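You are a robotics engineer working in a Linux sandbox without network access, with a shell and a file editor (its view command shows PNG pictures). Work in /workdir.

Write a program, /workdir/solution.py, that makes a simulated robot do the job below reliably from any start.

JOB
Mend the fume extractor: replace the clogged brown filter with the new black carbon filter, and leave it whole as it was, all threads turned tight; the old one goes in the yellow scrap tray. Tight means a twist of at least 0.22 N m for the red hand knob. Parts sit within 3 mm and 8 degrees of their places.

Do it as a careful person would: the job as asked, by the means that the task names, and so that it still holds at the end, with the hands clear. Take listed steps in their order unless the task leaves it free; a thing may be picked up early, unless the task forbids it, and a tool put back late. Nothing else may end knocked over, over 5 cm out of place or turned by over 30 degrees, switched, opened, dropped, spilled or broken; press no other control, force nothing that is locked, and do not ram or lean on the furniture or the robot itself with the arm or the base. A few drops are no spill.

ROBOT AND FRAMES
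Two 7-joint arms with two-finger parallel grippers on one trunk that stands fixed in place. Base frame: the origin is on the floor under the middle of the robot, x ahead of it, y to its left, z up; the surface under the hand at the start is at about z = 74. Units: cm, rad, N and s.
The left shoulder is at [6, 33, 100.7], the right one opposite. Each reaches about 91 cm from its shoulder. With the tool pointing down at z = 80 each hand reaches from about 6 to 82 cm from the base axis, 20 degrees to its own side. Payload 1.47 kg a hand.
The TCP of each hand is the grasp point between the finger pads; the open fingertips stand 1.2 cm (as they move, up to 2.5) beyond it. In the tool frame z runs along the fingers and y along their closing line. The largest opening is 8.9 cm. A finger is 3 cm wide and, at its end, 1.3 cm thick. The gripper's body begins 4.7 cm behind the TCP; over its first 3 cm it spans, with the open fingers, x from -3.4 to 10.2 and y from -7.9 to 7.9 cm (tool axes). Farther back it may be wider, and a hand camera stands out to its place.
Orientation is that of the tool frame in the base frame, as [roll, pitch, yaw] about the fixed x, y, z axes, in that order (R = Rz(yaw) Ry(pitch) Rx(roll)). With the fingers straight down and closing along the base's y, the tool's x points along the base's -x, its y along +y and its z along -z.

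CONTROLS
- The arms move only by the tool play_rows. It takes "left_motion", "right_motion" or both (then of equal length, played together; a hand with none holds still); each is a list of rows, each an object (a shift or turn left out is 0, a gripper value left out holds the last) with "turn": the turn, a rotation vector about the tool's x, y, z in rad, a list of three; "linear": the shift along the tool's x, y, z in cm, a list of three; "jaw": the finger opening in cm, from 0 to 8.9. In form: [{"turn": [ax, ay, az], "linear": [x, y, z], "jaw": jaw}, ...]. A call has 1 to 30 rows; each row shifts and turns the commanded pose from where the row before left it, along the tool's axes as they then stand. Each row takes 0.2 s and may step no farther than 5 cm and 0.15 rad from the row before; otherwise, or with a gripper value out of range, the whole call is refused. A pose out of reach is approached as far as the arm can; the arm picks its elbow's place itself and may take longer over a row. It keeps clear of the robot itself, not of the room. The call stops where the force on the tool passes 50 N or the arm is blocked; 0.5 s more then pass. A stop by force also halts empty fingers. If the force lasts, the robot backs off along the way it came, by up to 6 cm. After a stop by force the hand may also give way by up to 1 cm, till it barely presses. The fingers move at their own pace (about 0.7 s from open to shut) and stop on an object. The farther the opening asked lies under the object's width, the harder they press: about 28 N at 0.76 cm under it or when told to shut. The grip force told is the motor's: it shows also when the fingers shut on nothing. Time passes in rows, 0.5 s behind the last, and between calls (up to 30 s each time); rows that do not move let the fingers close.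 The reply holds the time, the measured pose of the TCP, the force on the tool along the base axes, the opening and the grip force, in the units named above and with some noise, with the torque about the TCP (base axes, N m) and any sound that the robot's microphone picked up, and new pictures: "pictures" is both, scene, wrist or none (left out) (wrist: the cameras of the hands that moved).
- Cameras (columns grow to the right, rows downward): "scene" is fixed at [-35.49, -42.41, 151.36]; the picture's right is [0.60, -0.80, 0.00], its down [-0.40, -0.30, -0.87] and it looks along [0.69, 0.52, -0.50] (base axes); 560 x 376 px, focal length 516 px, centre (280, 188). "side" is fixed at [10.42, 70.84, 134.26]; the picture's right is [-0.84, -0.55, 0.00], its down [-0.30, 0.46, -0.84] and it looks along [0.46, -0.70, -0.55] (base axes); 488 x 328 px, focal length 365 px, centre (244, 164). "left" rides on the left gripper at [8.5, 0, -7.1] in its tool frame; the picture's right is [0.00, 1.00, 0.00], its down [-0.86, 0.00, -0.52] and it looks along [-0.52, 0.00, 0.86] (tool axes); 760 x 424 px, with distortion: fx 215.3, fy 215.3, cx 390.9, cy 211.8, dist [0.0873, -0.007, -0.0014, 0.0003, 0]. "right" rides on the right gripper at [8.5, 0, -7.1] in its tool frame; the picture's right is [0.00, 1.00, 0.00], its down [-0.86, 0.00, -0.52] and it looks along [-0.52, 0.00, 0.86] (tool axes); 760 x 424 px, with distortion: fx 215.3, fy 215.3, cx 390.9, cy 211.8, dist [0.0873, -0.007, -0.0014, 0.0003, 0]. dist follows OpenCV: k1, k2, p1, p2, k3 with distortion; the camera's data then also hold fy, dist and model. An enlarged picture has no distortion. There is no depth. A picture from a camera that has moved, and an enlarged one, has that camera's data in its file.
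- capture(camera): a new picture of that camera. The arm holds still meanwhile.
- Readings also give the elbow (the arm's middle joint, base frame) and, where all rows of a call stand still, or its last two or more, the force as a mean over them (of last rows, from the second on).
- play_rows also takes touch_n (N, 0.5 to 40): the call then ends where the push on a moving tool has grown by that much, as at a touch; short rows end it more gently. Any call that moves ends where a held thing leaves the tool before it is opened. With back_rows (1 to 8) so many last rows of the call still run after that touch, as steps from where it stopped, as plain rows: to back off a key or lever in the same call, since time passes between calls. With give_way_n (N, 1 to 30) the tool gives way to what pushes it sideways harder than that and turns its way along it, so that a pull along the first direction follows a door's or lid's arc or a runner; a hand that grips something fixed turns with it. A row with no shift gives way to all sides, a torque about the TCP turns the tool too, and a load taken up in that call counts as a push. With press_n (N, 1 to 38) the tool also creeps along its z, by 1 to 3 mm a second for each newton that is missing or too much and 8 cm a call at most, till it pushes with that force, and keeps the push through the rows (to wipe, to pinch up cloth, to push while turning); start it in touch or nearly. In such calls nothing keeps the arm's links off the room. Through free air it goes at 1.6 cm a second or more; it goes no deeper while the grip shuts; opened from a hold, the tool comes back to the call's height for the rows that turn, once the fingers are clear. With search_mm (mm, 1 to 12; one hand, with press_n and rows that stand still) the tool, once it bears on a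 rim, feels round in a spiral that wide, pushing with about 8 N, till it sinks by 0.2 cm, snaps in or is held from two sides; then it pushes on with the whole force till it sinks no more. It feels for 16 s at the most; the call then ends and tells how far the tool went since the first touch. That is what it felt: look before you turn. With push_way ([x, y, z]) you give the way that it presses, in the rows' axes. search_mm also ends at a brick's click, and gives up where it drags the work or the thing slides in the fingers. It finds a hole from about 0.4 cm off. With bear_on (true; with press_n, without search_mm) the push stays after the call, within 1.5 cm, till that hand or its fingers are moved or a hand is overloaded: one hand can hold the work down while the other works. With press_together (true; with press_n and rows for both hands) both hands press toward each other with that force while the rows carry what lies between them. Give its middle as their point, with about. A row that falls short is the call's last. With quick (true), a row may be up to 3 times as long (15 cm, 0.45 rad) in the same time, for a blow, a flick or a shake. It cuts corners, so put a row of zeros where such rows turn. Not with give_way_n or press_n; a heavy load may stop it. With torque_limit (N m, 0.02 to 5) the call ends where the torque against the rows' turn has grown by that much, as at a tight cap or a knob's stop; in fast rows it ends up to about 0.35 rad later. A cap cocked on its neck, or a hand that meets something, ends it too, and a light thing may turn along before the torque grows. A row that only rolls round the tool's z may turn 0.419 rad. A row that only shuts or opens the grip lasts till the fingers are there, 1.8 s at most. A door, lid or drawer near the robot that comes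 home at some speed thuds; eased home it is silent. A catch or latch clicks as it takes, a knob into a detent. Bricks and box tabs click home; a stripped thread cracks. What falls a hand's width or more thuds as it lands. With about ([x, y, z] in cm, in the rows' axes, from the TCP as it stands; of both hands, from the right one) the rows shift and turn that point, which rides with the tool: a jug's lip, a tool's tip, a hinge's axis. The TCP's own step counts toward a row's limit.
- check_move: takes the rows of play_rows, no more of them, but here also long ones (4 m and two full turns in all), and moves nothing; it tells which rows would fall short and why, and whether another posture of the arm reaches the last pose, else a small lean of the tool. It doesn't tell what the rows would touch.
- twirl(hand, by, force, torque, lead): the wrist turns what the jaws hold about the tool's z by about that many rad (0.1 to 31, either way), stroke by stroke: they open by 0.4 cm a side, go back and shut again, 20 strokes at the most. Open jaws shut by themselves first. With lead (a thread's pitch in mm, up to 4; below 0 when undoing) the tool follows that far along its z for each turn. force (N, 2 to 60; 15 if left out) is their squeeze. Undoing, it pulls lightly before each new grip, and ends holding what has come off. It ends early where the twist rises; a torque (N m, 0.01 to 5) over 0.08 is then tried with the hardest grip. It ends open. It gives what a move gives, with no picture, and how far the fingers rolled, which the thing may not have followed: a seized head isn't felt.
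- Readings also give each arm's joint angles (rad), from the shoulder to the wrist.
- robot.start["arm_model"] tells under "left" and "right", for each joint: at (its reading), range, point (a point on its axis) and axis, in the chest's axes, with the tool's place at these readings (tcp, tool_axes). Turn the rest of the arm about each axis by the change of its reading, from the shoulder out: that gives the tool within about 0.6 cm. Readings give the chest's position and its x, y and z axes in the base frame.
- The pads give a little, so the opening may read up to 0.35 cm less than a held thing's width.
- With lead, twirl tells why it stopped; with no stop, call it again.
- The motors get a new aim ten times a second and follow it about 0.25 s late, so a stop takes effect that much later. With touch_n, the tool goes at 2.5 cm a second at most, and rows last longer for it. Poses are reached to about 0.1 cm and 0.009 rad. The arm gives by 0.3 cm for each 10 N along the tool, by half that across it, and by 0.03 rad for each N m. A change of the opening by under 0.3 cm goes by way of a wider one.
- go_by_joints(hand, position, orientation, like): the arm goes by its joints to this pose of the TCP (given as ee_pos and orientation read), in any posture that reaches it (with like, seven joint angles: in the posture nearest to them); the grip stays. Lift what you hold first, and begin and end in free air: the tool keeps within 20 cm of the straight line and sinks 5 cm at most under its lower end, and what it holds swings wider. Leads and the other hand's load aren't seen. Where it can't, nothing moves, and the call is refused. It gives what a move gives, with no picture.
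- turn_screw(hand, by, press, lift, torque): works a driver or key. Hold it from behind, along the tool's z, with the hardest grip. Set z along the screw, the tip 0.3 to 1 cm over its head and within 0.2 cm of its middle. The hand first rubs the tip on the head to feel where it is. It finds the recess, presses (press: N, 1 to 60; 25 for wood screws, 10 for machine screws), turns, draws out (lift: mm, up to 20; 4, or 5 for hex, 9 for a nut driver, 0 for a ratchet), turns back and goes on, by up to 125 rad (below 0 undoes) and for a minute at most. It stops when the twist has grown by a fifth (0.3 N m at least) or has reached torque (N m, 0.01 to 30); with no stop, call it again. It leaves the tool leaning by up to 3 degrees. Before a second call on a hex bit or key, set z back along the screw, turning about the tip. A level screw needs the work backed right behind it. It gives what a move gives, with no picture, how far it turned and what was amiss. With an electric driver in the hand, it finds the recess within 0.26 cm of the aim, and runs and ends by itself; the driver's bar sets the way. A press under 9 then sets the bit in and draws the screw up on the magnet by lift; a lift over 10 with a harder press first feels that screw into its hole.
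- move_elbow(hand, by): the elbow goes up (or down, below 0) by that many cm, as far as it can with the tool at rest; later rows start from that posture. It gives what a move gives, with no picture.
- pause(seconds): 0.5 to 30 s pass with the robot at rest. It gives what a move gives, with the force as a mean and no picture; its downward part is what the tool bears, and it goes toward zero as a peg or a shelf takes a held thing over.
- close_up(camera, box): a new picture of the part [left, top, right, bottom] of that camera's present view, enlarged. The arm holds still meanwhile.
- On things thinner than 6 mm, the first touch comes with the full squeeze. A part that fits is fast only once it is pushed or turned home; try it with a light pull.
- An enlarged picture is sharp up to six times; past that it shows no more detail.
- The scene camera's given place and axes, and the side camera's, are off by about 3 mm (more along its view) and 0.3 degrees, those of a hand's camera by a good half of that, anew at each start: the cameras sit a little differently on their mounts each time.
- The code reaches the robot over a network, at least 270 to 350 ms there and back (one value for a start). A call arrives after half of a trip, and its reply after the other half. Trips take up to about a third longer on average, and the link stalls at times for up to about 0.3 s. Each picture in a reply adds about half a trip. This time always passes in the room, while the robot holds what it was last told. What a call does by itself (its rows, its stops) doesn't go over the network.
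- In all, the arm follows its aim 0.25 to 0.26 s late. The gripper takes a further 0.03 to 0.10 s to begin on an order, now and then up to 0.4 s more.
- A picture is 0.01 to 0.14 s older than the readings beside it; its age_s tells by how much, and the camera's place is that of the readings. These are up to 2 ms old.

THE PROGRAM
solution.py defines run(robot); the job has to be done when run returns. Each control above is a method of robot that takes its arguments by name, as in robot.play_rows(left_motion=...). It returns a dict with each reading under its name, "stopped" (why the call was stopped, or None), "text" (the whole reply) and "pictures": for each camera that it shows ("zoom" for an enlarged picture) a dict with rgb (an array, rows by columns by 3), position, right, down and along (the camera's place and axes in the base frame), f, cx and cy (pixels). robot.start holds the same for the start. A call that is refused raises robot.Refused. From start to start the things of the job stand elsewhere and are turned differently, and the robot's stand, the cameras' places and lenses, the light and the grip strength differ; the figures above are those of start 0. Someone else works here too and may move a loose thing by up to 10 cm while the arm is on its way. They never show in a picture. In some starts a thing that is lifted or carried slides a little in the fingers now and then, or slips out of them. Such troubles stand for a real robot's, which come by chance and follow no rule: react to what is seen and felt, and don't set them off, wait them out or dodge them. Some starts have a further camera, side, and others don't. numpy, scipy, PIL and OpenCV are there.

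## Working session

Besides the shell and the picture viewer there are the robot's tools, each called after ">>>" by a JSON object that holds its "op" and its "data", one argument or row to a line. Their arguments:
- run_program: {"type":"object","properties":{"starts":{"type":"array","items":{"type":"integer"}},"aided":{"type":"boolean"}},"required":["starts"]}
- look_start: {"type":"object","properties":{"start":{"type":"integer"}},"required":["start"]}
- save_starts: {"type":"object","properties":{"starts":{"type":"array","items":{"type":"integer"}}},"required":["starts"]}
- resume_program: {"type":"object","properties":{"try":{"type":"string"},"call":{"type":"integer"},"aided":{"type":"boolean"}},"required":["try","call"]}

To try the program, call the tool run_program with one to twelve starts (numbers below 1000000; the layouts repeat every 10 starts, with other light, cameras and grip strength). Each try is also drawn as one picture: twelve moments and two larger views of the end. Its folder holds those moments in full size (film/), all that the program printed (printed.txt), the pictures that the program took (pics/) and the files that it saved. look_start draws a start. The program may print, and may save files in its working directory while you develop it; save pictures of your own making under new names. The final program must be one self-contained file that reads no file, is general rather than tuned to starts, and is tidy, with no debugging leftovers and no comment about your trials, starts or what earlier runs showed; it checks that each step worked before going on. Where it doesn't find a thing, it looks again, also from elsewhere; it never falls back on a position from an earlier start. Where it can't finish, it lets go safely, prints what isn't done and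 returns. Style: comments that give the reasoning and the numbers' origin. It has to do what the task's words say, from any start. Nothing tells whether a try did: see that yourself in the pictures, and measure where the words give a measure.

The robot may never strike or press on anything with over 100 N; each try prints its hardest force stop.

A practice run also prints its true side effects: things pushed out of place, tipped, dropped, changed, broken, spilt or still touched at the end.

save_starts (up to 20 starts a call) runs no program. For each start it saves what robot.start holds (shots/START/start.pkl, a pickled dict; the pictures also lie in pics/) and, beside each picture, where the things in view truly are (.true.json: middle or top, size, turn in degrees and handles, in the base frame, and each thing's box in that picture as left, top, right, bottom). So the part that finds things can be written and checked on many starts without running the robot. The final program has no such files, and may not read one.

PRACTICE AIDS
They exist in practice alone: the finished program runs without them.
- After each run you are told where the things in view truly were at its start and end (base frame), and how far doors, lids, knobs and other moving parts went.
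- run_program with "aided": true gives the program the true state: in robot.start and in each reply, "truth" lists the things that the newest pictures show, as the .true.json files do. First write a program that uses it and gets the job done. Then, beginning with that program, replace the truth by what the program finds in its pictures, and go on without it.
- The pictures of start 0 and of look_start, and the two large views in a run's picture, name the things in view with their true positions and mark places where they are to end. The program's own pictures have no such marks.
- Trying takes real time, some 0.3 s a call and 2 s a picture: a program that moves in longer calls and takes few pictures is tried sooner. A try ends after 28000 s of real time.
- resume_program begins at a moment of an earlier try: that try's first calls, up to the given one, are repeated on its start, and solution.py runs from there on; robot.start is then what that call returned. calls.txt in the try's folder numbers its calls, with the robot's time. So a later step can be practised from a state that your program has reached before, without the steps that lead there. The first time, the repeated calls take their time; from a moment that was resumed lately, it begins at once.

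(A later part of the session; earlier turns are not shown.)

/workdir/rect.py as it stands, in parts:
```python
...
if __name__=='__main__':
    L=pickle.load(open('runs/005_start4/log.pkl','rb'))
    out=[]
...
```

>>> {"op": "run_program", "data": {
  "starts": [20,21,22,23,24,25,26,27,28,29],
  "aided": true
}}

```text
start 20: the program ran to its end; ended at 562 s after 182 calls; force stops 0; side effects: none; picture: runs/007_start20/film.png
truly, at the start (base frame, cm): black carbon filter middle [47.7, -1.9, 75.3], turned 130.0 degrees; wire guard middle [60.5, 11.0, 83.0], turned -90.0 degrees; red hand knob middle [60.5, 11.0, 85.5], turned -90.0 degrees; clogged brown filter middle [60.5, 11.0, 81.9], turned -90.0 degrees; fume scrap top [46.5, 27.5, 74.4], turned -90.0 degrees; yellow scrap tray middle [46.5, 27.5, 75.5], turned -90.0 degrees; brown probe block middle [39.7, -20.5, 75.2], turned -84.0 degrees; brown probe block middle [39.7, -25.3, 75.2], turned -90.0 degrees; brown probe block middle [39.7, -30.1, 75.2], turned -83.0 degrees; white end stop middle [58.0, -23.0, 75.6], turned -90.0 degrees; clear press plate middle [48.5, -30.0, 75.6], turned -90.0 degrees
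truly, at the end (base frame, cm): black carbon filter middle [60.5, 11.0, 81.9], turned 129.0 degrees; wire guard middle [60.5, 10.9, 83.0], turned -90.0 degrees; red hand knob middle [60.5, 11.0, 85.4], turned 56.0 degrees; clogged brown filter middle [46.8, 27.6, 75.7], turned -90.0 degrees; fume scrap top [46.5, 27.5, 74.4], turned -90.0 degrees; yellow scrap tray middle [46.5, 27.5, 75.5], turned -90.0 degrees; leaflet middle [82.0, 10.9, 87.3], turned -102.0 degrees; brown probe block middle [39.7, -44.5, 75.2], turned -92.0 degrees; brown probe block middle [39.7, -39.7, 75.2], turned -89.0 degrees; brown probe block middle [39.7, -34.9, 75.2], turned -96.0 degrees; brown probe block middle [39.7, -30.1, 75.2], turned -83.0 degrees; brown probe block middle [39.7, -20.5, 75.2], turned -84.0 degrees; sample strip middle [48.5, -51.5, 75.5], turned -90.0 degrees; white end stop middle [58.0, -23.0, 75.6], turned -90.0 degrees; brown probe block middle [39.7, -25.3, 75.2], turned -90.0 degrees; clear press plate middle [48.5, -30.0, 75.6], turned -90.0 degrees

start 21: the program ran to its end; ended at 553 s after 177 calls; force stops 0; side effects: none; picture: runs/007_start21/film.png
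truly, at the start (base frame, cm): black carbon filter middle [42.2, -21.0, 75.3], turned 21.0 degrees; wire guard middle [55.5, -4.0, 83.0], turned -90.0 degrees; red hand knob middle [55.5, -4.0, 85.5], turned -90.0 degrees; clogged brown filter middle [55.5, -4.0, 81.9], turned -90.0 degrees; fume scrap top [41.5, 12.5, 74.4], turned -90.0 degrees; yellow scrap tray middle [41.5, 12.5, 75.5], turned -90.0 degrees; brown probe block middle [34.7, -35.5, 75.2], turned -84.0 degrees
truly, at the end (base frame, cm): black carbon filter middle [55.5, -4.0, 81.9], turned 21.0 degrees; wire guard middle [55.5, -4.1, 83.0], turned -89.0 degrees; red hand knob middle [55.5, -4.0, 85.4], turned -144.0 degrees; clogged brown filter middle [41.4, 12.5, 75.7], turned -90.0 degrees; fume scrap top [41.5, 12.5, 74.4], turned -90.0 degrees; yellow scrap tray middle [41.5, 12.5, 75.5], turned -90.0 degrees; leaflet middle [79.0, -10.9, 87.3], turned -96.0 degrees; brown probe block middle [34.7, -35.5, 75.2], turned -84.0 degrees; white end stop middle [53.0, -38.0, 75.6], turned -90.0 degrees; brown probe block middle [34.7, -40.3, 75.2], turned -90.0 degrees; white end stop middle [61.2, -39.0, 75.6], turned 90.0 degrees

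start 22: the program ran to its end; ended at 288 s after 84 calls; force stops 0; side effects: none; picture: runs/007_start22/film.png
truly, at the start (base frame, cm): black carbon filter middle [43.8, -11.2, 75.3], turned 147.0 degrees; wire guard middle [60.5, 6.0, 83.0], turned -90.0 degrees; red hand knob middle [60.5, 6.0, 85.5], turned -90.0 degrees; clogged brown filter middle [60.5, 6.0, 81.9], turned -90.0 degrees; fume scrap top [46.5, 22.5, 74.4], turned -90.0 degrees; yellow scrap tray middle [46.5, 22.5, 75.5], turned -90.0 degrees; brown probe block middle [39.7, -25.5, 75.2], turned -84.0 degrees; brown probe block middle [39.7, -30.3, 75.2], turned -90.0 degrees; brown probe block middle [39.7, -35.1, 75.2], turned -83.0 degrees; clear press plate middle [48.5, -35.0, 75.6], turned -90.0 degrees; white end stop middle [58.0, -28.0, 75.6], turned -90.0 degrees; brown probe block middle [39.7, -39.9, 75.2], turned -96.0 degrees
truly, at the end (base frame, cm): black carbon filter middle [43.8, -11.2, 75.3], turned 147.0 degrees; wire guard middle [58.3, -11.1, 75.4], turned -91.0 degrees; red hand knob middle [48.0, 5.6, 75.0], turned 92.0 degrees; clogged brown filter middle [48.1, 19.4, 77.1], turned -108.0 degrees; fume scrap top [46.5, 22.5, 74.4], turned -90.0 degrees; yellow scrap tray middle [46.5, 22.5, 75.5], turned -90.0 degrees; brown probe block middle [39.7, -44.7, 75.2], turned -89.0 degrees; brown probe block middle [39.7, -49.5, 75.2], turned -92.0 degrees; brown probe block middle [39.7, -39.9, 75.2], turned -96.0 degrees; brown probe block middle [39.7, -35.1, 75.2], turned -83.0 degrees; brown probe block middle [39.7, -30.3, 75.2], turned -90.0 degrees; leaflet middle [85.6, 4.2, 87.3], turned -81.0 degrees; clear press plate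 middle [48.5, -35.0, 75.6], turned -90.0 degrees; sample strip middle [48.5, -56.5, 75.5], turned -90.0 degrees; brown probe block middle [39.7, -25.5, 75.2], turned -84.0 degrees
EXC ValueError('tilted')

start 23: the program ran to its end; ended at 547 s after 176 calls; force stops 0; side effects: none; picture: runs/007_start23/film.png
truly, at the start (base frame, cm): black carbon filter middle [46.8, -7.8, 75.3], turned -49.0 degrees; wire guard middle [55.5, 6.0, 83.0], turned -90.0 degrees; red hand knob middle [55.5, 6.0, 85.5], turned -90.0 degrees; clogged brown filter middle [55.5, 6.0, 81.9], turned -90.0 degrees; fume scrap top [41.5, 22.5, 74.4], turned -90.0 degrees; brown probe block middle [34.7, -25.5, 75.2], turned -84.0 degrees; brown probe block middle [34.7, -30.3, 75.2], turned -90.0 degrees; white end stop middle [53.0, -28.0, 75.6], turned -90.0 degrees; clear press plate middle [43.5, -35.0, 75.6], turned -90.0 degrees; brown probe block middle [34.7, -35.1, 75.2], turned -83.0 degrees; yellow scrap tray middle [41.5, 22.5, 75.5], turned -90.0 degrees; white end stop middle [61.2, -29.0, 75.6], turned 90.0 degrees; brown probe block middle [34.7, -39.9, 75.2], turned -96.0 degrees
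truly, at the end (base frame, cm): black carbon filter middle [55.5, 6.0, 81.9], turned -52.0 degrees; wire guard middle [55.4, 5.9, 83.0], turned -91.0 degrees; red hand knob middle [55.5, 6.0, 85.4], turned 56.0 degrees; clogged brown filter middle [41.7, 22.6, 75.7], turned -90.0 degrees; fume scrap top [41.5, 22.5, 74.4], turned -90.0 degrees; yellow scrap tray middle [41.5, 22.5, 75.5], turned -90.0 degrees; brown probe block middle [34.7, -44.7, 75.2], turned -89.0 degrees; brown probe block middle [34.7, -49.5, 75.2], turned -92.0 degrees; brown probe block middle [34.7, -39.9, 75.2], turned -96.0 degrees; leaflet middle [76.1, 8.0, 87.3], turned -84.0 degrees; brown probe block middle [34.7, -35.1, 75.2], turned -83.0 degrees; brown probe block middle [34.7, -30.3, 75.2], turned -90.0 degrees; clear press plate middle [43.5, -35.0, 75.6], turned -90.0 degrees; sample strip middle [43.5, -56.5, 75.5], turned -90.0 degrees; brown probe block middle [34.7, -25.5, 75.2], turned -84.0 degrees; white end stop middle [53.0, -28.0, 75.6], turned -90.0 degrees

start 24: the program ran to its end; ended at 570 s after 173 calls; force stops 0; side effects: none; picture: runs/007_start24/film.png
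truly, at the start (base frame, cm): black carbon filter middle [55.6, -19.8, 75.3], turned 151.0 degrees; wire guard middle [65.5, -4.0, 83.0], turned -90.0 degrees; red hand knob middle [65.5, -4.0, 85.5], turned -90.0 degrees; clogged brown filter middle [65.5, -4.0, 81.9], turned -90.0 degrees; fume scrap top [51.5, 12.5, 74.4], turned -90.0 degrees; brown probe block middle [44.7, -35.5, 75.2], turned -84.0 degrees; brown probe block middle [44.7, -40.3, 75.2], turned -90.0 degrees; yellow scrap tray middle [51.5, 12.5, 75.5], turned -90.0 degrees; brown probe block middle [44.7, -45.1, 75.2], turned -83.0 degrees; clear press plate middle [53.5, -45.0, 75.6], turned -90.0 degrees; white end stop middle [63.0, -38.0, 75.6], turned -90.0 degrees; brown probe block middle [44.7, -49.9, 75.2], turned -96.0 degrees
truly, at the end (base frame, cm): black carbon filter middle [65.5, -4.0, 81.9], turned 148.0 degrees; wire guard middle [65.5, -3.9, 83.0], turned -90.0 degrees; red hand knob middle [65.5, -4.0, 85.4], turned -134.0 degrees; clogged brown filter middle [51.6, 12.6, 75.7], turned -90.0 degrees; fume scrap top [51.5, 12.5, 74.4], turned -90.0 degrees; yellow scrap tray middle [51.5, 12.5, 75.5], turned -90.0 degrees; leaflet middle [86.6, -7.8, 87.3], turned -101.0 degrees; brown probe block middle [44.7, -35.5, 75.2], turned -84.0 degrees; white end stop middle [63.0, -38.0, 75.6], turned -90.0 degrees; brown probe block middle [44.7, -40.3, 75.2], turned -90.0 degrees; white end stop middle [71.2, -39.0, 75.6], turned 90.0 degrees

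start 25: the program ran to its end; ended at 361 s after 136 calls; force stops 0; side effects: none; picture: runs/007_start25/film.png
truly, at the start (base frame, cm): black carbon filter middle [52.7, 1.2, 75.3], turned 111.0 degrees; wire guard middle [65.5, 11.0, 83.0], turned -90.0 degrees; red hand knob middle [65.5, 11.0, 85.5], turned -90.0 degrees; clogged brown filter middle [65.5, 11.0, 81.9], turned -90.0 degrees; fume scrap top [51.5, 27.5, 74.4], turned -90.0 degrees; brown probe block middle [44.7, -20.5, 75.2], turned -84.0 degrees; brown probe block middle [44.7, -25.3, 75.2], turned -90.0 degrees; brown probe block middle [44.7, -30.1, 75.2], turned -83.0 degrees
truly, at the end (base frame, cm): black carbon filter middle [65.5, 10.9, 81.9], turned 113.0 degrees; wire guard middle [63.6, -4.7, 75.4], turned -96.0 degrees; red hand knob middle [52.8, 12.5, 75.0], turned 92.0 degrees; clogged brown filter middle [51.7, 27.4, 75.7], turned -90.0 degrees; fume scrap top [51.5, 27.5, 74.4], turned -90.0 degrees; leaflet middle [85.2, 5.3, 87.3], turned -96.0 degrees; white end stop middle [63.0, -23.0, 75.6], turned -90.0 degrees; white end stop middle [71.2, -24.0, 75.6], turned 90.0 degrees; brown probe block middle [44.7, -20.5, 75.2], turned -84.0 degrees; clear press plate middle [53.5, -30.0, 75.6], turned -90.0 degrees; brown probe block middle [44.7, -25.3, 75.2], turned -90.0 degrees; brown probe block middle [44.7, -30.1, 75.2], turned -83.0 degrees; brown probe block middle [44.7, -44.5, 75.2], turned -92.0 degrees; brown probe block middle [44.7, -39.7, 75.2], turned -89.0 degrees; brown probe block middle [44.7, -34.9, 75.2], turned -96.0 degrees; yellow scrap tray middle [51.5, 27.5, 75.5], turned -90.0 degrees
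EXC SystemError('short')

start 26: the program ran to its end; ended at 554 s after 171 calls; force stops 0; side effects: none; picture: runs/007_start26/film.png
truly, at the start (base frame, cm): black carbon filter middle [42.8, -2.3, 75.3], turned 72.0 degrees; wire guard middle [55.5, 6.0, 83.0], turned -90.0 degrees; red hand knob middle [55.5, 6.0, 85.5], turned -90.0 degrees; clogged brown filter middle [55.5, 6.0, 81.9], turned -90.0 degrees; fume scrap top [41.5, 22.5, 74.4], turned -90.0 degrees; yellow scrap tray middle [41.5, 22.5, 75.5], turned -90.0 degrees; brown probe block middle [34.7, -25.5, 75.2], turned -84.0 degrees; brown probe block middle [34.7, -30.3, 75.2], turned -90.0 degrees; white end stop middle [53.0, -28.0, 75.6], turned -90.0 degrees; clear press plate middle [43.5, -35.0, 75.6], turned -90.0 degrees; brown probe block middle [34.7, -35.1, 75.2], turned -83.0 degrees
truly, at the end (base frame, cm): black carbon filter middle [55.5, 5.9, 81.9], turned 73.0 degrees; wire guard middle [55.5, 5.9, 83.0], turned -103.0 degrees; red hand knob middle [55.5, 6.0, 85.4], turned 6.0 degrees; clogged brown filter middle [41.7, 22.4, 75.7], turned -90.0 degrees; fume scrap top [41.5, 22.5, 74.4], turned -90.0 degrees; yellow scrap tray middle [41.5, 22.5, 75.5], turned -90.0 degrees; brown probe block middle [34.7, -44.7, 75.2], turned -89.0 degrees; brown probe block middle [34.7, -39.9, 75.2], turned -96.0 degrees; brown probe block middle [34.7, -49.5, 75.2], turned -92.0 degrees; brown probe block middle [34.7, -35.1, 75.2], turned -83.0 degrees; leaflet middle [78.2, 5.1, 87.3], turned -89.0 degrees; brown probe block middle [34.7, -30.3, 75.2], turned -90.0 degrees; clear press plate middle [43.5, -35.0, 75.6], turned -90.0 degrees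; sample strip middle [43.5, -56.5, 75.5], turned -90.0 degrees; brown probe block middle [34.7, -25.5, 75.2], turned -84.0 degrees; white end stop middle [53.0, -28.0, 75.6], turned -90.0 degrees

start 27: the program ran to its end; ended at 543 s after 161 calls; force stops 0; side effects: none; picture: runs/007_start27/film.png
truly, at the start (base frame, cm): black carbon filter middle [45.7, -9.6, 75.3], turned 133.0 degrees; wire guard middle [60.5, -4.0, 83.0], turned -90.0 degrees; red hand knob middle [60.5, -4.0, 85.5], turned -90.0 degrees; clogged brown filter middle [60.5, -4.0, 81.9], turned -90.0 degrees; fume scrap top [46.5, 12.5, 74.4], turned -90.0 degrees; brown probe block middle [39.7, -35.5, 75.2], turned -84.0 degrees; yellow scrap tray middle [46.5, 12.5, 75.5], turned -90.0 degrees; brown probe block middle [39.7, -40.3, 75.2], turned -90.0 degrees; white end stop middle [58.0, -38.0, 75.6], turned -90.0 degrees; brown probe block middle [39.7, -45.1, 75.2], turned -83.0 degrees; clear press plate middle [48.5, -45.0, 75.6], turned -90.0 degrees; brown probe block middle [39.7, -49.9, 75.2], turned -96.0 degrees
truly, at the end (base frame, cm): black carbon filter middle [60.5, -4.0, 81.9], turned 131.0 degrees; wire guard middle [60.4, -4.0, 83.0], turned -89.0 degrees; red hand knob middle [60.5, -4.0, 85.4], turned -131.0 degrees; clogged brown filter middle [46.5, 12.6, 75.7], turned -90.0 degrees; fume scrap top [46.5, 12.5, 74.4], turned -90.0 degrees; yellow scrap tray middle [46.5, 12.5, 75.5], turned -90.0 degrees; brown probe block middle [39.7, -35.5, 75.2], turned -84.0 degrees; leaflet middle [87.3, -5.1, 87.3], turned -78.0 degrees; white end stop middle [58.0, -38.0, 75.6], turned -90.0 degrees; brown probe block middle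 [39.7, -40.3, 75.2], turned -90.0 degrees; white end stop middle [66.2, -39.0, 75.6], turned 90.0 degrees

start 28: the program ran to its end; ended at 551 s after 186 calls; force stops 0; side effects: none; picture: runs/007_start28/film.png
truly, at the start (base frame, cm): black carbon filter middle [43.0, -20.6, 75.3], turned 82.0 degrees; wire guard middle [60.5, -9.0, 83.0], turned -90.0 degrees; red hand knob middle [60.5, -9.0, 85.5], turned -90.0 degrees; clogged brown filter middle [60.5, -9.0, 81.9], turned -90.0 degrees; fume scrap top [46.5, 7.5, 74.4], turned -90.0 degrees; yellow scrap tray middle [46.5, 7.5, 75.5], turned -90.0 degrees; brown probe block middle [39.7, -40.5, 75.2], turned -84.0 degrees; brown probe block middle [39.7, -45.3, 75.2], turned -90.0 degrees; white end stop middle [58.0, -43.0, 75.6], turned -90.0 degrees; brown probe block middle [39.7, -50.1, 75.2], turned -83.0 degrees; clear press plate middle [48.5, -50.0, 75.6], turned -90.0 degrees; brown probe block middle [39.7, -54.9, 75.2], turned -96.0 degrees
truly, at the end (base frame, cm): black carbon filter middle [60.5, -9.0, 81.9], turned 88.0 degrees; wire guard middle [60.5, -9.1, 83.0], turned -90.0 degrees; red hand knob middle [60.5, -9.0, 85.4], turned -139.0 degrees; clogged brown filter middle [46.0, 7.5, 75.7], turned -90.0 degrees; fume scrap top [46.5, 7.5, 74.4], turned -90.0 degrees; yellow scrap tray middle [46.5, 7.5, 75.5], turned -90.0 degrees; leaflet middle [79.8, -17.8, 87.3], turned -89.0 degrees; brown probe block middle [39.7, -40.5, 75.2], turned -84.0 degrees; white end stop middle [58.0, -43.0, 75.6], turned -90.0 degrees; brown probe block middle [39.7, -45.3, 75.2], turned -90.0 degrees

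start 29: the program ran to its end; ended at 559 s after 186 calls; force stops 0; side effects: none; picture: runs/007_start29/film.png
truly, at the start (base frame, cm): black carbon filter middle [51.6, -22.7, 75.3], turned 94.0 degrees; wire guard middle [60.5, -4.0, 83.0], turned -90.0 degrees; red hand knob middle [60.5, -4.0, 85.5], turned -90.0 degrees; clogged brown filter middle [60.5, -4.0, 81.9], turned -90.0 degrees; fume scrap top [46.5, 12.5, 74.4], turned -90.0 degrees; yellow scrap tray middle [46.5, 12.5, 75.5], turned -90.0 degrees; brown probe block middle [39.7, -35.5, 75.2], turned -84.0 degrees; brown probe block middle [39.7, -40.3, 75.2], turned -90.0 degrees
truly, at the end (base frame, cm): black carbon filter middle [60.5, -4.0, 81.9], turned 92.0 degrees; wire guard middle [60.5, -4.0, 83.0], turned -89.0 degrees; red hand knob middle [60.5, -4.0, 85.4], turned -134.0 degrees; clogged brown filter middle [46.5, 12.6, 75.7], turned -90.0 degrees; fume scrap top [46.5, 12.5, 74.4], turned -90.0 degrees; yellow scrap tray middle [46.5, 12.5, 75.5], turned -90.0 degrees; leaflet middle [83.6, -10.2, 87.3], turned -108.0 degrees; brown probe block middle [39.7, -35.5, 75.2], turned -84.0 degrees; white end stop middle [58.0, -38.0, 75.6], turned -90.0 degrees; white end stop middle [66.2, -39.0, 75.6], turned 90.0 degrees; brown probe block middle [39.7, -40.3, 75.2], turned -90.0 degrees
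```

```bash
cd /workdir; grep -H -A1 'LOST\|EXC\|SHORT' runs/007*/trace.txt | cut -c1-330
```

```text
runs/007_start22/trace.txt: 274.7 SHORT          [47.77, 21.17, 90.27] [-3.14, 0.005, -2.841] F [-0.5, -0.1, -0.6] M [0.01, 0.02, 0.01] gap 0.0 19.8 j4,7 2.285 -2.592 stopped in row 6 (left hand): the held thing left the tool; the commanded pose is now the 
runs/007_start22/trace.txt- 276.3 play           [47.81, 21.07, 90.29] [-3.138, 0.005, -2.843] F [0.05, -0.03, 0.13] M [0.01, -0.04, -0.01] gap 0.0 20.7 j4,7 2.281 -2.59 
runs/007_start22/trace.txt:LOST ['clock: 276.3', "left joints allow a turn about the tool's z of: [0.349, -5.585]"]
runs/007_start22/trace.txt- 280.6 play           [47.81, 21.08, 90.29] [-3.138, 0.005, -2.843] F [-0.1, -0.1, 0.24] M [-0.01, 0.02, -0.03] gap 5.49 0.1 j4,7 2.281 -2.59 
--
runs/007_start22/trace.txt:EXC ValueError('tilted')
--
runs/007_start25/trace.txt:LOST ['clock: 354.7', "left joints allow a turn about the tool's z of: [1.047, -5.411]"]
runs/007_start25/trace.txt- 359.0 play           [63.51, -4.85, 90.82] [-3.14, 0.0, -2.842] F [-0.21, -0.01, 0.1] M [-0.02, -0.02, -0.01] gap 5.54 0.1 j4,7 0.873 -2.107 
runs/007_start25/trace.txt: 361.3 SHORT          [63.42, -4.92, 97.91] [-3.135, 0.002, -2.841] F [0.2, 0.6, 0.7] M [0.01, -0.01, 0.03] gap 5.54 0.1 j4,7 0.363 -2.182 
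runs/007_start25/trace.txt:EXC SystemError('short')
```

```bash
cd /workdir; grep -A14 'grip' runs/007_start22/trace.txt | tail -16 | cut -c1-150; echo; tail -22 runs/007_start25/trace.txt | cut -c1-150; echo;  grep 'wire guard' runs/007_start26/trace.txt | tr -s ' ' | cut -c12- | tr '\n' ';'; echo; for s in 20 21 23 24 26 27 28 29; do echo $s $(grep -c . runs/007_start$s/trace.txt) $(grep '^   ' runs/007_start$s/trace.txt | awk '{print $(NF-2)}' | tr '\n' ' '); done
```

```text
       wire guard [58.3, -11.1, 75.4] -91.0 0 [73.9, 76.9]
       clogged brown filter [60.5, 6.0, 81.9] -90.0 0 [80.6, 83.2]
       clogged brown filter [60.5, 6.0, 81.9] -90.0 0 [80.6, 83.2]
 266.2 settle 1       [60.51, 5.98, 84.45] [-3.141, 0.0, -2.841] F [0.5, 1.0, 0.1] M [0.0, 0.01, 0.0] gap 5.53 0.0 j4,7 1.571 -2.162 
       clogged brown filter [60.5, 6.0, 81.9] -90.0 0 [80.6, 83.2]
 268.2 grip           [60.52, 5.99, 84.45] [3.14, 0.0, -2.841] F [-0.12, -0.01, 0.18] M [0.02, 0.03, -0.03] gap 2.28 28.0 j4,7 1.571 -2.162 
 270.9 lift           [60.43, 5.9, 90.31] [-3.14, 0.002, -2.841] F [0.5, -0.5, -0.9] M [0.02, 0.05, 0.02] gap 2.28 28.1 j4,7 1.51 -2.187 
       clogged brown filter [60.4, 5.9, 87.8] -90.0 0 [86.4, 89.1]
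 274.7 carry          [47.77, 21.17, 90.27] [-3.14, 0.005, -2.841] F [-0.5, -0.1, -0.6] M [0.01, 0.02, 0.01] gap 0.0 19.8 j4,7 2.285 -2.592 stopped in
 274.7 SHORT          [47.77, 21.17, 90.27] [-3.14, 0.005, -2.841] F [-0.5, -0.1, -0.6] M [0.01, 0.02, 0.01] gap 0.0 19.8 j4,7 2.285 -2.592 stopped in
 276.3 play           [47.81, 21.07, 90.29] [-3.138, 0.005, -2.843] F [0.05, -0.03, 0.13] M [0.01, -0.04, -0.01] gap 0.0 20.7 j4,7 2.281 -2.59 
LOST ['clock: 276.3', "left joints allow a turn about the tool's z of: [0.349, -5.585]"]
 280.6 play           [47.81, 21.08, 90.29] [-3.138, 0.005, -2.843] F [-0.1, -0.1, 0.24] M [-0.01, 0.02, -0.03] gap 5.49 0.1 j4,7 2.281 -2.59 
[0.002, 0.291, 0.723, 1.539, -0.194, 1.389, -2.101]
       clogged brown filter [48.1, 19.4, 77.1] -108.0 15 [74.0, 80.2]
EXC ValueError('tilted')

 314.1 lift           [52.73, 1.1, 79.81] [3.136, -0.002, -2.839] F [0.2, 0.6, -0.5] M [-0.02, 0.0, 0.01] gap 2.41 28.2 j4,7 1.81 -1.969 
       black carbon filter [52.7, 1.1, 77.4] 111.0 1 [76.0, 78.7]
 316.3 up             [52.59, 1.03, 90.03] [3.141, 0.003, -2.84] F [0.5, 0.4, -0.4] M [0.01, 0.01, 0.0] gap 2.41 27.5 j4,7 1.74 -2.039 
 324.7 settle 4       [65.49, 11.11, 89.96] [3.138, -0.005, -2.836] F [0.3, 0.3, 0.3] M [0.02, -0.02, 0.0] gap 2.41 27.9 j4,7 1.344 -2.292 
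       black carbon filter [65.5, 11.1, 87.6] 113.0 0 [86.2, 88.9]
 326.4 settle 0       [65.51, 10.97, 89.96] [-3.14, 0.005, -2.847] F [0.0, 0.2, -1.5] M [0.04, -0.02, 0.02] gap 2.41 28.3 j4,7 1.36 -2.295 
 331.6 lower          [65.55, 10.96, 84.32] [-3.137, 0.005, -2.847] F [-0.2, 0.1, 1.1] M [0.04, 0.0, -0.01] gap 2.41 27.9 j4,7 1.429 -2.274 stopped in
       black carbon filter [65.5, 10.9, 81.9] 113.0 0 [80.6, 83.2]
 333.4 open           [65.56, 10.96, 84.32] [-3.137, 0.005, -2.847] F [-0.02, -0.05, 0.1] M [-0.01, 0.01, 0.02] gap 5.46 0.0 j4,7 1.429 -2.274 
       black carbon filter [65.5, 10.9, 81.9] 113.0 0 [80.6, 83.2]
       wire guard [63.6, -5.0, 75.4] -90.0 0 [73.9, 76.9]
       wire guard [63.6, -5.0, 75.4] -90.0 0 [73.9, 76.9]
 349.1 settle 3       [63.59, -5.04, 78.53] [-3.142, -0.002, -2.841] F [-0.3, -0.6, 0.7] M [0.01, 0.0, 0.01] gap 5.46 0.1 j4,7 1.033 -2.068 
       wire guard [63.6, -5.0, 75.4] -90.0 0 [73.9, 76.9]
 351.1 grip           [63.62, -5.05, 78.58] [-3.137, 0.007, -2.841] F [0.08, -0.3, 0.87] M [0.04, 0.04, 0.02] gap 2.28 27.4 j4,7 1.054 -2.061 
 352.4 lift           [63.52, -4.94, 80.52] [3.138, -0.002, -2.841] F [0.3, -0.1, -0.3] M [0.02, -0.03, -0.01] gap 2.28 28.1 j4,7 1.026 -2.073 
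       wire guard [63.6, -4.9, 77.4] -91.0 1 [75.8, 78.9]
 354.7 up             [63.5, -4.85, 90.91] [-3.14, 0.0, -2.842] F [-0.3, 0.8, 0.9] M [-0.05, 0.03, -0.02] gap 0.02 18.8 j4,7 0.874 -2.107 
LOST ['clock: 354.7', "left joints allow a turn about the tool's z of: [1.047, -5.411]"]
 359.0 play           [63.51, -4.85, 90.82] [-3.14, 0.0, -2.842] F [-0.21, -0.01, 0.1] M [-0.02, -0.02, -0.01] gap 5.54 0.1 j4,7 0.873 -2.107 
 361.3 SHORT          [63.42, -4.92, 97.91] [-3.135, 0.002, -2.841] F [0.2, 0.6, 0.7] M [0.01, -0.01, 0.03] gap 5.54 0.1 j4,7 0.363 -2.182 
EXC SystemError('short')

 [55.5, 6.0, 83.0] -90.0 0 [81.5, 84.5]; [55.5, 6.0, 83.0] -90.0 0 [81.5, 84.5]; [55.5, 6.0, 83.0] -90.0 0 [81.5, 84.5]; [55.5, 6.0, 87.9] -90.0 0 [86.4, 89.4]; [55.4, -11.2, 87.9] -90.0 0 [86.4, 89.4]; [55.5, -11.0, 75.4] -90.0 0 [73.9, 76.9]; [55.5, -11.0, 75.4] -90.0 0 [73.9, 76.9]; [55.5, -11.0, 75.4] -90.0 0 [73.9, 76.9]; [55.5, -11.0, 75.4] -90.0 0 [73.9, 76.9]; [55.6, -10.9, 77.5] -90.0 0 [75.9, 79.0]; [55.5, 6.0, 87.7] -90.0 0 [86.2, 89.1]; [55.2, 6.1, 85.4] -90.0 0 [83.9, 86.9]; [55.5, 5.9, 83.0] -103.0 0 [81.5, 84.5]; [55.5, 5.9, 83.0] -103.0 0 [81.5, 84.5]; [55.5, 5.9, 83.0] -103.0 0 [81.5, 84.5]; [55.5, 5.9, 83.0] -103.0 0 [81.5, 84.5];
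20 103 j4,7 0 0 0 0 0 0 0 1 0 0 0 0 0 0 0 0 0 0 0 0 0 0 0 0 0 0 0 0 0 0 0 0 2 1 0 0 0 0 0 0 0
21 102 j4,7 j4,7 1 1 0 0 0 0 0 0 0 0 0 0 0 0 0 0 0 0 0 1 0 0 0 0 0 0 0 0 0 0 0 0 0 0 0 0 0 0 0 0 0
23 103 j4,7 j4,7 1 0 0 0 0 0 0 1 0 0 0 0 0 0 0 0 0 0 0 0 0 0 0 0 0 1 1 0 0 0 0 0 1 1 0 0 0 0 0 0 0
24 103 j4,7 0 0 0 0 0 0 0 0 0 0 0 0 1 1 0 0 0 0 0 0 0 0 0 0 0 1 0 0 0 0 0 0 1 1 0 0 0 0 0 0 0
26 103 j4,7 j4,7 1 1 0 0 0 0 0 0 0 0 0 0 1 0 0 0 0 0 0 0 1 0 0 0 0 0 0 0 0 0 0 0 1 0 0 0 0 0 0 0 0
27 102 j4,7 1 0 0 0 0 0 0 0 0 0 0 0 0 0 0 0 0 0 0 1 0 0 0 0 0 0 0 0 0 0 0 0 1 1 0 0 0 0 0 0 0
28 103 j4,7 j4,7 1 1 0 0 0 0 1 0 0 0 0 0 0 0 0 0 0 0 1 0 0 0 0 0 0 0 0 0 0 0 0 0 0 1 0 0 0 0 0 0 0
29 102 j4,7 0 0 0 0 0 0 1 0 0 0 0 0 0 0 0 0 0 0 1 1 1 0 0 0 0 0 0 0 0 0 0 0 1 1 0 0 0 0 0 0 0
```

```bash
cd /workdir; cat > logs.py <<'E'
import pickle,cv2,numpy as np
def load(p):
    L=pickle.load(open(p if p.endswith('.pkl') else p+'/log.pkl','rb'))
    for e in L:
        if e['pic']['rgb'].ndim<3: e['pic']['rgb']=cv2.imdecode(e['pic']['rgb'],1)
    return L
def mont(ims,cols,sc=1,out='m.png',tags=None):
    ims=[cv2.resize(np.ascontiguousarray(i[...,::-1]),None,fx=sc,fy=sc,interpolation=cv2.INTER_AREA) for i in ims]
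    h=max(i.shape[0] for i in ims); w=max(i.shape[1] for i in ims)
    M=np.zeros((h*((len(ims)+cols-1)//cols),w*cols,3),np.uint8)
    for k,i in enumerate(ims):
        if tags: cv2.putText(i,str(tags[k]),(3,12),0,0.45,(0,255,255),1)
        r,c=divmod(k,cols); M[r*h:r*h+i.shape[0],c*w:c*w+i.shape[1]]=i
    cv2.imwrite(out,M)
E
python3 - <<'E'
from logs import *
a=load('runs/007_start22'); b=load('runs/007_start25')
es=[a[-5],a[-1],b[-3],b[-1]]
mont([e['pic']['rgb'] for e in es],2,0.7,tags=[e['tag'] for e in es])
E
```

```text
(no output)
```

View /workdir/m.png

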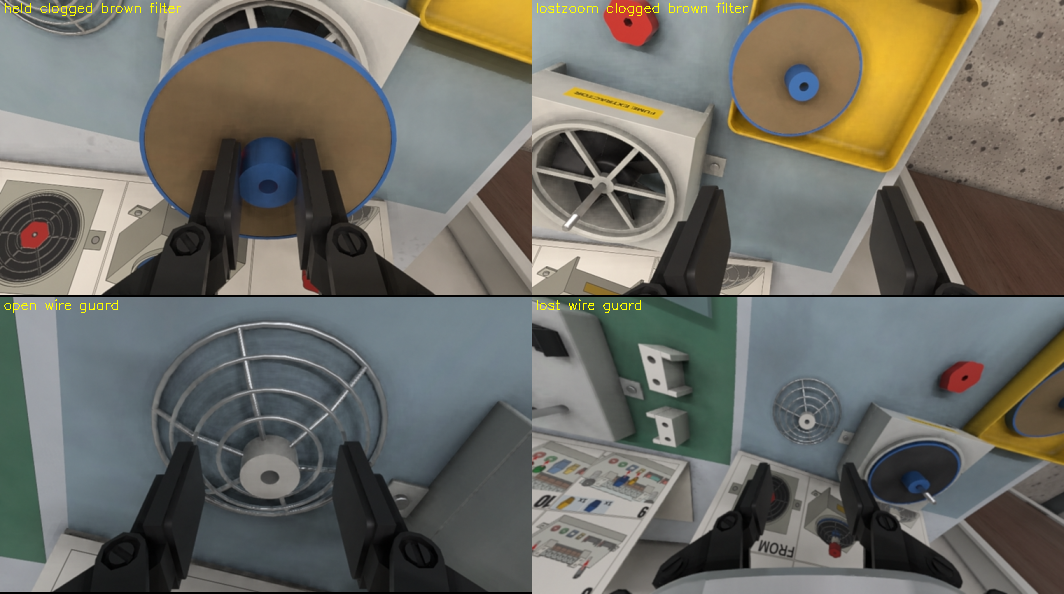

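```bash
cd /workdir; cat > v0.py <<'E'
import numpy as np, cv2
from scipy.spatial.transform import Rotation as Rot
from scipy.optimize import least_squares
from scipy import ndimage as ndi
OFF=0.5
class View:
    def __init__(s,pic,corr=np.zeros(6)):
        s.pic=pic; s.rgb=pic['rgb']; s.f=pic['f']; s.fy=pic.get('fy',s.f); s.c=np.array([pic['cx'],pic['cy']])-OFF
        s.dist=pic.get('dist'); s.set(corr)
    def set(s,corr):
        R=np.array([s.pic['right'],s.pic['down'],s.pic['along']],float).T
        s.pos=np.array(s.pic['position'])+R@corr[:3]; s.R=R@Rot.from_rotvec(corr[3:]).as_matrix(); return s
    def project(s,P):
        q=(np.asarray(P)-s.pos)@s.R; z=np.maximum(q[...,2],0.1); x=q[...,0]/z; y=q[...,1]/z
        if s.dist is not None:
            k1,k2,p1,p2,k3=s.dist; r2=np.minimum(x*x+y*y,6); g=1+r2*(k1+r2*(k2+r2*k3))
            x,y=x*g+2*p1*x*y+p2*(r2+2*x*x), y*g+p1*(r2+2*y*y)+2*p2*x*y
        return np.stack([s.f*x,s.fy*y],-1)+s.c
    def ray(s,uv):
        uv=np.asarray(uv,float); xy=(uv-s.c)/[s.f,s.fy]
        if s.dist is not None:
            xy=cv2.undistortPoints(xy.reshape(-1,1,2),np.eye(3),np.array(s.dist,float)).reshape(uv.shape)
        d=np.concatenate([xy,np.ones_like(xy[...,:1])],-1)@s.R.T
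        return d/np.linalg.norm(d,axis=-1,keepdims=True)
    def on_plane(s,uv,z):
        d=s.ray(uv); return s.pos+d*((z-s.pos[2])/d[...,2])[...,None]
    def scale(s,P): return s.f/((np.asarray(P)-s.pos)@s.R[:,2])
    def top(s,c,half,res,img=None):
        t=np.arange(-half,half+1e-6,res); X,Y=np.meshgrid(t,t,indexing='ij')
        uv=s.project(np.stack([X+c[0],Y+c[1],X*0+c[2]],-1)).astype(np.float32)
        return cv2.remap(s.rgb if img is None else img,uv[...,0],uv[...,1],cv2.INTER_LINEAR),t
def bore(v,c):
    im,t=v.top(c,0.9,0.02,v.rgb.astype(np.float32)); r=cv2.GaussianBlur(im[...,0],(0,0),1.0)
    face=np.median(r); dark=np.percentile(r,4)
    m=r<(face+dark)/2; lab,n=ndi.label(m); k=np.argmax(np.bincount(lab.ravel())[1:])+1
    h=cv2.convexHull(np.argwhere(lab==k).astype(np.float32)); M=cv2.moments(h)
    p=np.array([c[0]+t[0]+0.02*M['m10']/M['m00'],c[1]+t[0]+0.02*M['m01']/M['m00'],c[2]])
    return v.project(p),M['m00']*0.0004,dark/face
def calib(views,uvs,c):
    def res(x):
        out=[(v.set(x[3:]).project(x[:3])-uv)/0.4 for v,uv in zip(views,uvs)]
        return np.concatenate(out+[x[3:6]/0.2,x[6:]/0.003])
    r=least_squares(res,np.r_[c,np.zeros(6)],x_scale=[1]*6+[.02]*3); res(r.x)
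    return r.x,r.fun
def calib_log(L):
    c=np.array(L[0]['T']['red hand knob']['centre'])+[0,0,1.0]
    vs=[View(e['pic']) for e in L if e['tag'] in('cal','knob_seated_held')]
    b=[bore(v,c) for v in vs]
    x,f=calib(vs,[q[0] for q in b],c)
    return x,f,b,c
E
python3 - <<'E'
from v0 import *; from logs import *
import glob
np.set_printoptions(precision=3,suppress=True,linewidth=200)
ims=[]
for d in sorted(glob.glob('runs/007*')):
    L=load(d); x,f,b,c=calib_log(L)
    print(d[-2:],'err',x[:3]-c,'corr',x[3:6],x[6:]*57.3,'res',np.abs(f[:-6]).max()*.4,'area',np.array([q[1] for q in b]).round(2),'dark',max(q[2] for q in b).round(2))
    vs=[View(e['pic'],x[3:]) for e in L if e['tag']=='cal']
    if len(ims)<6: ims+= [vs[0].top(x[:3],2.4,0.015)[0],vs[2].top(x[:3],2.4,0.015)[0]]
mont(ims,6,0.8)
E
```

```text
20 err [-0.023 -0.048  0.023] corr [ 0.107 -0.16  -0.252] [-0.046 -0.087 -0.087] res 0.3790471039452541 area [0.29 0.29 0.29 0.29 0.3  0.3  0.3 ] dark 0.52
21 err [-0.097  0.008  0.008] corr [-0.063  0.051  0.168] [0.049 0.086 0.051] res 0.2851158858314875 area [0.29 0.29 0.28 0.28 0.29 0.29 0.31] dark 0.53
22 err [ 0.026 -0.024  0.067] corr [-0.049  0.011 -0.11 ] [0.028 0.036 0.118] res 0.46317812627705734 area [0.29 0.29 0.29 0.28 0.29 0.29 0.3 ] dark 0.55
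23 err [ 0.004  0.034 -0.038] corr [-0.008  0.052 -0.252] [ 0.004 -0.15  -0.092] res 0.5052818844929732 area [0.28 0.28 0.27 0.27 0.26 0.28 0.29] dark 0.56
24 err [ 0.066 -0.125 -0.013] corr [-0.059 -0.216  0.041] [0.038 0.054 0.045] res 0.5251717597979564 area [0.29 0.28 0.27 0.28 0.28 0.29 0.32] dark 0.52
25 err [ 0.003  0.015 -0.047] corr [-0.069 -0.057  0.094] [ 0.005  0.015 -0.02 ] res 0.4926390523561395 area [0.29 0.29 0.29 0.29 0.29 0.29 0.31] dark 0.51
26 err [-0.053 -0.019 -0.024] corr [ 0.151  0.012 -0.043] [-0.176  0.218  0.007] res 0.48215820661638986 area [0.28 0.27 0.26 0.27 0.26 0.28 0.28] dark 0.55
27 err [ 0.075 -0.094 -0.021] corr [ 0.058 -0.056 -0.279] [ 0.046 -0.068 -0.084] res 0.1621636640679185 area [0.27 0.26 0.26 0.26 0.26 0.27 0.28] dark 0.53
28 err [ 0.104  0.    -0.124] corr [-0.119 -0.064  0.206] [-0.154  0.216  0.134] res 0.37382939269269855 area [0.3  0.29 0.29 0.29 0.29 0.29 0.31] dark 0.51
29 err [-0.023  0.107  0.018] corr [-0.085  0.007  0.227] [-0.062  0.056 -0.048] res 0.7653206640975725 area [0.3  0.29 0.29 0.29 0.29 0.29 0.32] dark 0.52
```

View /workdir/m.png

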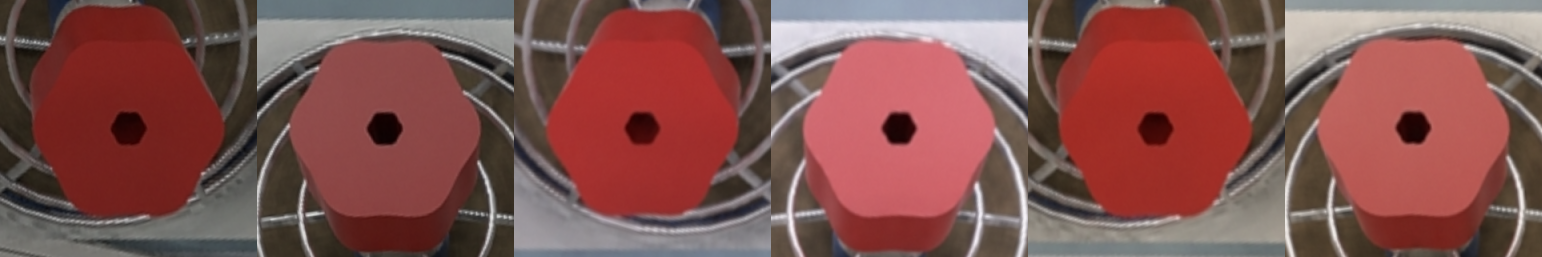

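```bash
cd /workdir; python3 - <<'E'
from v0 import *; from logs import *
import v0
import glob
np.set_printoptions(precision=3,suppress=True,linewidth=200)
L=load('runs/007_start24')
for e in L[:9]:
    p,R=e['pose']; pic=e['pic']; Rc=np.array([pic['right'],pic['down'],pic['along']]).T
    print(e['tag'],p,R.T@(pic['position']-p),(R.T@Rc)[:,2],(R.T@Rc)[:,0],pic['f'],pic['cx'],pic['cy'])
x,f,b,c=calib_log(L); print(f[:-6].reshape(-1,2).T*.4)
for off in (0,0.5,1):
  v0.OFF=off; E=[];F=[]
  for d in sorted(glob.glob('runs/007*')):
    L=load(d); x,f,b,c=calib_log(L); E.append(x[:3]-c); F.append(f[:-6]*.4)
  print(off,np.std(E,0),np.mean(E,0),np.std(F),np.mean(F,0))
E
for s in 21 24 27 28 29; do grep -h 'undo\| do \|play' runs/007_start$s/trace.txt | cut -c1-95; echo; done
```

```text
over0 [ 55.48  -7.99 103.85] [ 8.409 -0.066 -7.07 ] [-0.516 -0.002  0.856] [-0.     1.     0.002] 215.3 390.9 211.8
cal [65.47 -4.13 92.66] [ 8.396 -0.041 -7.05 ] [-0.516 -0.002  0.856] [0.    1.    0.002] 462.0 381.8 213.9
cal [65.58 -3.94 92.48] [ 8.386 -0.008 -7.035] [-0.518 -0.     0.855] [0.    1.    0.001] 462.0 381.8 213.9
cal [65.47 -4.07 92.45] [ 8.603  0.04  -7.08 ] [-0.518  0.003  0.856] [ 0.001  1.    -0.003] 462.0 381.8 213.9
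cal [65.49 -7.94 93.06] [ 8.459  0.13  -7.029] [-0.519 -0.001  0.855] [-0.002  1.     0.   ] 347.2 381.3 234.9
cal [61.55 -4.15 92.38] [ 8.425 -0.01  -7.067] [-0.517 -0.002  0.856] [-0.002  1.     0.001] 462.0 381.8 213.9
cal [65.45 -4.   97.85] [ 8.405 -0.037 -7.087] [-0.517 -0.002  0.856] [-0.001  1.     0.001] 462.0 381.8 213.9
knob_seated_held [65.5  -4.   87.28] [ 8.407 -0.089 -7.075] [-0.518 -0.002  0.856] [-0.001  1.     0.002] 422.4 381.7 158.3
held red hand knob [65.41 -3.93 90.04] [ 8.375 -0.081 -7.039] [-0.517 -0.001  0.856] [0.001 1.    0.001] 422.4 381.7 158.3
[[-0.525 -0.295  0.149  0.191  0.412  0.13   0.019]
 [ 0.186 -0.307 -0.001  0.087  0.109 -0.062 -0.023]]
0 [0.058 0.062 0.049] [ 0.008 -0.014 -0.019] 0.21976029135059985 [-0.051  0.031  0.02   0.028 -0.046 -0.021 -0.003 -0.085  0.084  0.002  0.077  0.075 -0.044 -0.024]
0.5 [0.058 0.062 0.048] [ 0.008 -0.014 -0.015] 0.21617992599991875 [-0.046  0.069  0.025  0.052 -0.037 -0.022 -0.025 -0.108  0.08  -0.004  0.04   0.043 -0.021 -0.034]
1 [0.058 0.062 0.051] [ 0.009 -0.014 -0.009] 0.22663712672818928 [-0.032  0.056  0.066  0.047 -0.03  -0.018 -0.085 -0.093  0.037 -0.013  0.022  0.023  0.01  -0.016]
  34.9 play           [55.48, -4.01, 87.38] [-3.141, 0.0, 2.845] F [-0.16, 0.03, 0.54] M [0.02,
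  97.8 undo           [55.51, -3.99, 87.64] [-3.138, 0.002, -3.087] F [0.04, -0.23, 0.01] M [-0
 174.3 undo           [55.44, -3.9, 87.91] [3.142, 0.002, -2.555] F [0.12, -0.5, -0.02] M [0.02
 219.9 undo           [55.54, -3.92, 88.59] [-3.131, 0.0, -2.557] F [0.1, -0.3, 0.1] M [0.0, 0.
 452.7 do             [55.55, -3.95, 87.55] [-3.14, 0.0, -2.568] F [-0.05, -0.03, 0.09] M [-0.0
 516.4 do             [55.53, -4.0, 87.46] [3.135, -0.014, -2.744] F [0.01, 0.06, -0.02] M [0.0
 541.1 do             [55.64, -4.02, 87.46] [-3.14, 0.005, -0.112] F [0.06, 0.1, 0.1] M [-0.01,

  39.4 play           [65.5, -4.0, 87.28] [3.14, 0.003, 2.841] F [-0.07, -0.11, 0.43] M [-0.01,
 115.1 undo           [65.48, -4.05, 87.57] [3.135, 0.002, -2.909] F [-0.05, 0.1, -0.22] M [0.0
 179.1 undo           [65.47, -4.01, 87.81] [-3.136, -0.009, -2.886] F [-0.04, 0.3, -0.04] M [0
 226.2 undo           [65.45, -4.0, 88.62] [-3.136, -0.011, -2.885] F [-0.6, 0.8, 0.5] M [0.02,
 469.7 do             [65.53, -4.01, 87.55] [3.133, 0.01, -2.569] F [0.06, 0.01, -0.14] M [0.0,
 534.3 do             [65.45, -4.04, 87.3] [-3.14, 0.005, -2.58] F [-0.4, 0.05, -0.07] M [0.01,
 558.6 do             [65.48, -4.0, 87.22] [-3.14, -0.005, -1.012] F [-0.02, 0.01, -0.2] M [0.0

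  33.1 play           [60.5, -4.02, 87.31] [3.136, 0.0, 2.841] F [-0.15, 0.02, 0.38] M [0.03, -
 110.1 undo           [60.46, -4.02, 87.67] [-3.138, -0.003, -2.898] F [-0.15, -0.12, 0.04] M [
 187.3 undo           [60.47, -4.02, 88.05] [3.14, 0.0, -2.728] F [0.0, -0.02, 0.01] M [0.01, 0
 218.9 undo           [60.53, -4.06, 88.77] [-3.141, 0.002, -2.726] F [0.2, -0.3, 0.1] M [0.02,
 443.4 do             [60.52, -4.01, 87.52] [3.14, 0.0, -2.4] F [0.06, 0.04, -0.28] M [-0.01, -
 506.8 do             [60.61, -3.96, 87.37] [3.138, 0.0, -2.404] F [-0.17, -0.36, 0.01] M [0.04
 531.8 do             [60.42, -4.01, 87.38] [3.138, -0.005, 0.079] F [-0.01, 0.09, 0.26] M [0.0

  35.7 play           [60.51, -9.03, 87.32] [3.141, 0.001, 2.841] F [-0.2, -0.22, 0.12] M [0.04
  98.0 undo           [60.48, -9.02, 87.52] [3.138, 0.012, -3.096] F [-0.38, 0.03, -0.02] M [0.
 160.4 undo           [60.5, -9.02, 87.77] [3.14, 0.008, -2.559] F [0.14, -0.08, -0.02] M [0.03
 220.1 undo           [60.54, -9.01, 88.46] [3.14, -0.01, -2.735] F [0.6, -0.3, -0.8] M [-0.01,
 453.8 do             [60.49, -9.01, 87.58] [3.14, 0.0, -2.573] F [0.08, -0.17, -0.13] M [0.01,
 517.0 do             [60.49, -9.03, 87.42] [3.133, -0.001, -2.761] F [0.25, 0.15, -0.06] M [-0
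 541.1 do             [60.5, -8.97, 87.41] [3.14, 0.016, -1.101] F [0.1, 0.1, -0.15] M [-0.01, 

  37.4 play           [60.51, -4.01, 87.25] [-3.14, -0.002, 2.84] F [-0.12, -0.08, 0.12] M [0.0
 112.4 undo           [60.5, -3.99, 87.52] [-3.129, -0.004, -2.922] F [0.02, -0.14, -0.03] M [0
 175.2 undo           [60.56, -3.99, 87.75] [3.138, 0.005, -2.742] F [0.05, 0.18, -0.25] M [0.0
 220.8 undo           [60.55, -4.07, 88.42] [3.141, 0.002, -2.733] F [0.4, 0.7, -0.3] M [0.0, 0
 458.0 do             [60.5, -4.07, 87.58] [3.129, 0.009, -2.405] F [-0.02, -0.01, 0.14] M [0.0
 523.0 do             [60.5, -4.03, 87.24] [3.131, 0.009, -2.403] F [-0.19, 0.17, -0.14] M [0.0
 548.3 do             [60.46, -4.02, 87.23] [-3.133, 0.002, 0.012] F [0.14, 0.14, -0.02] M [0.0
```

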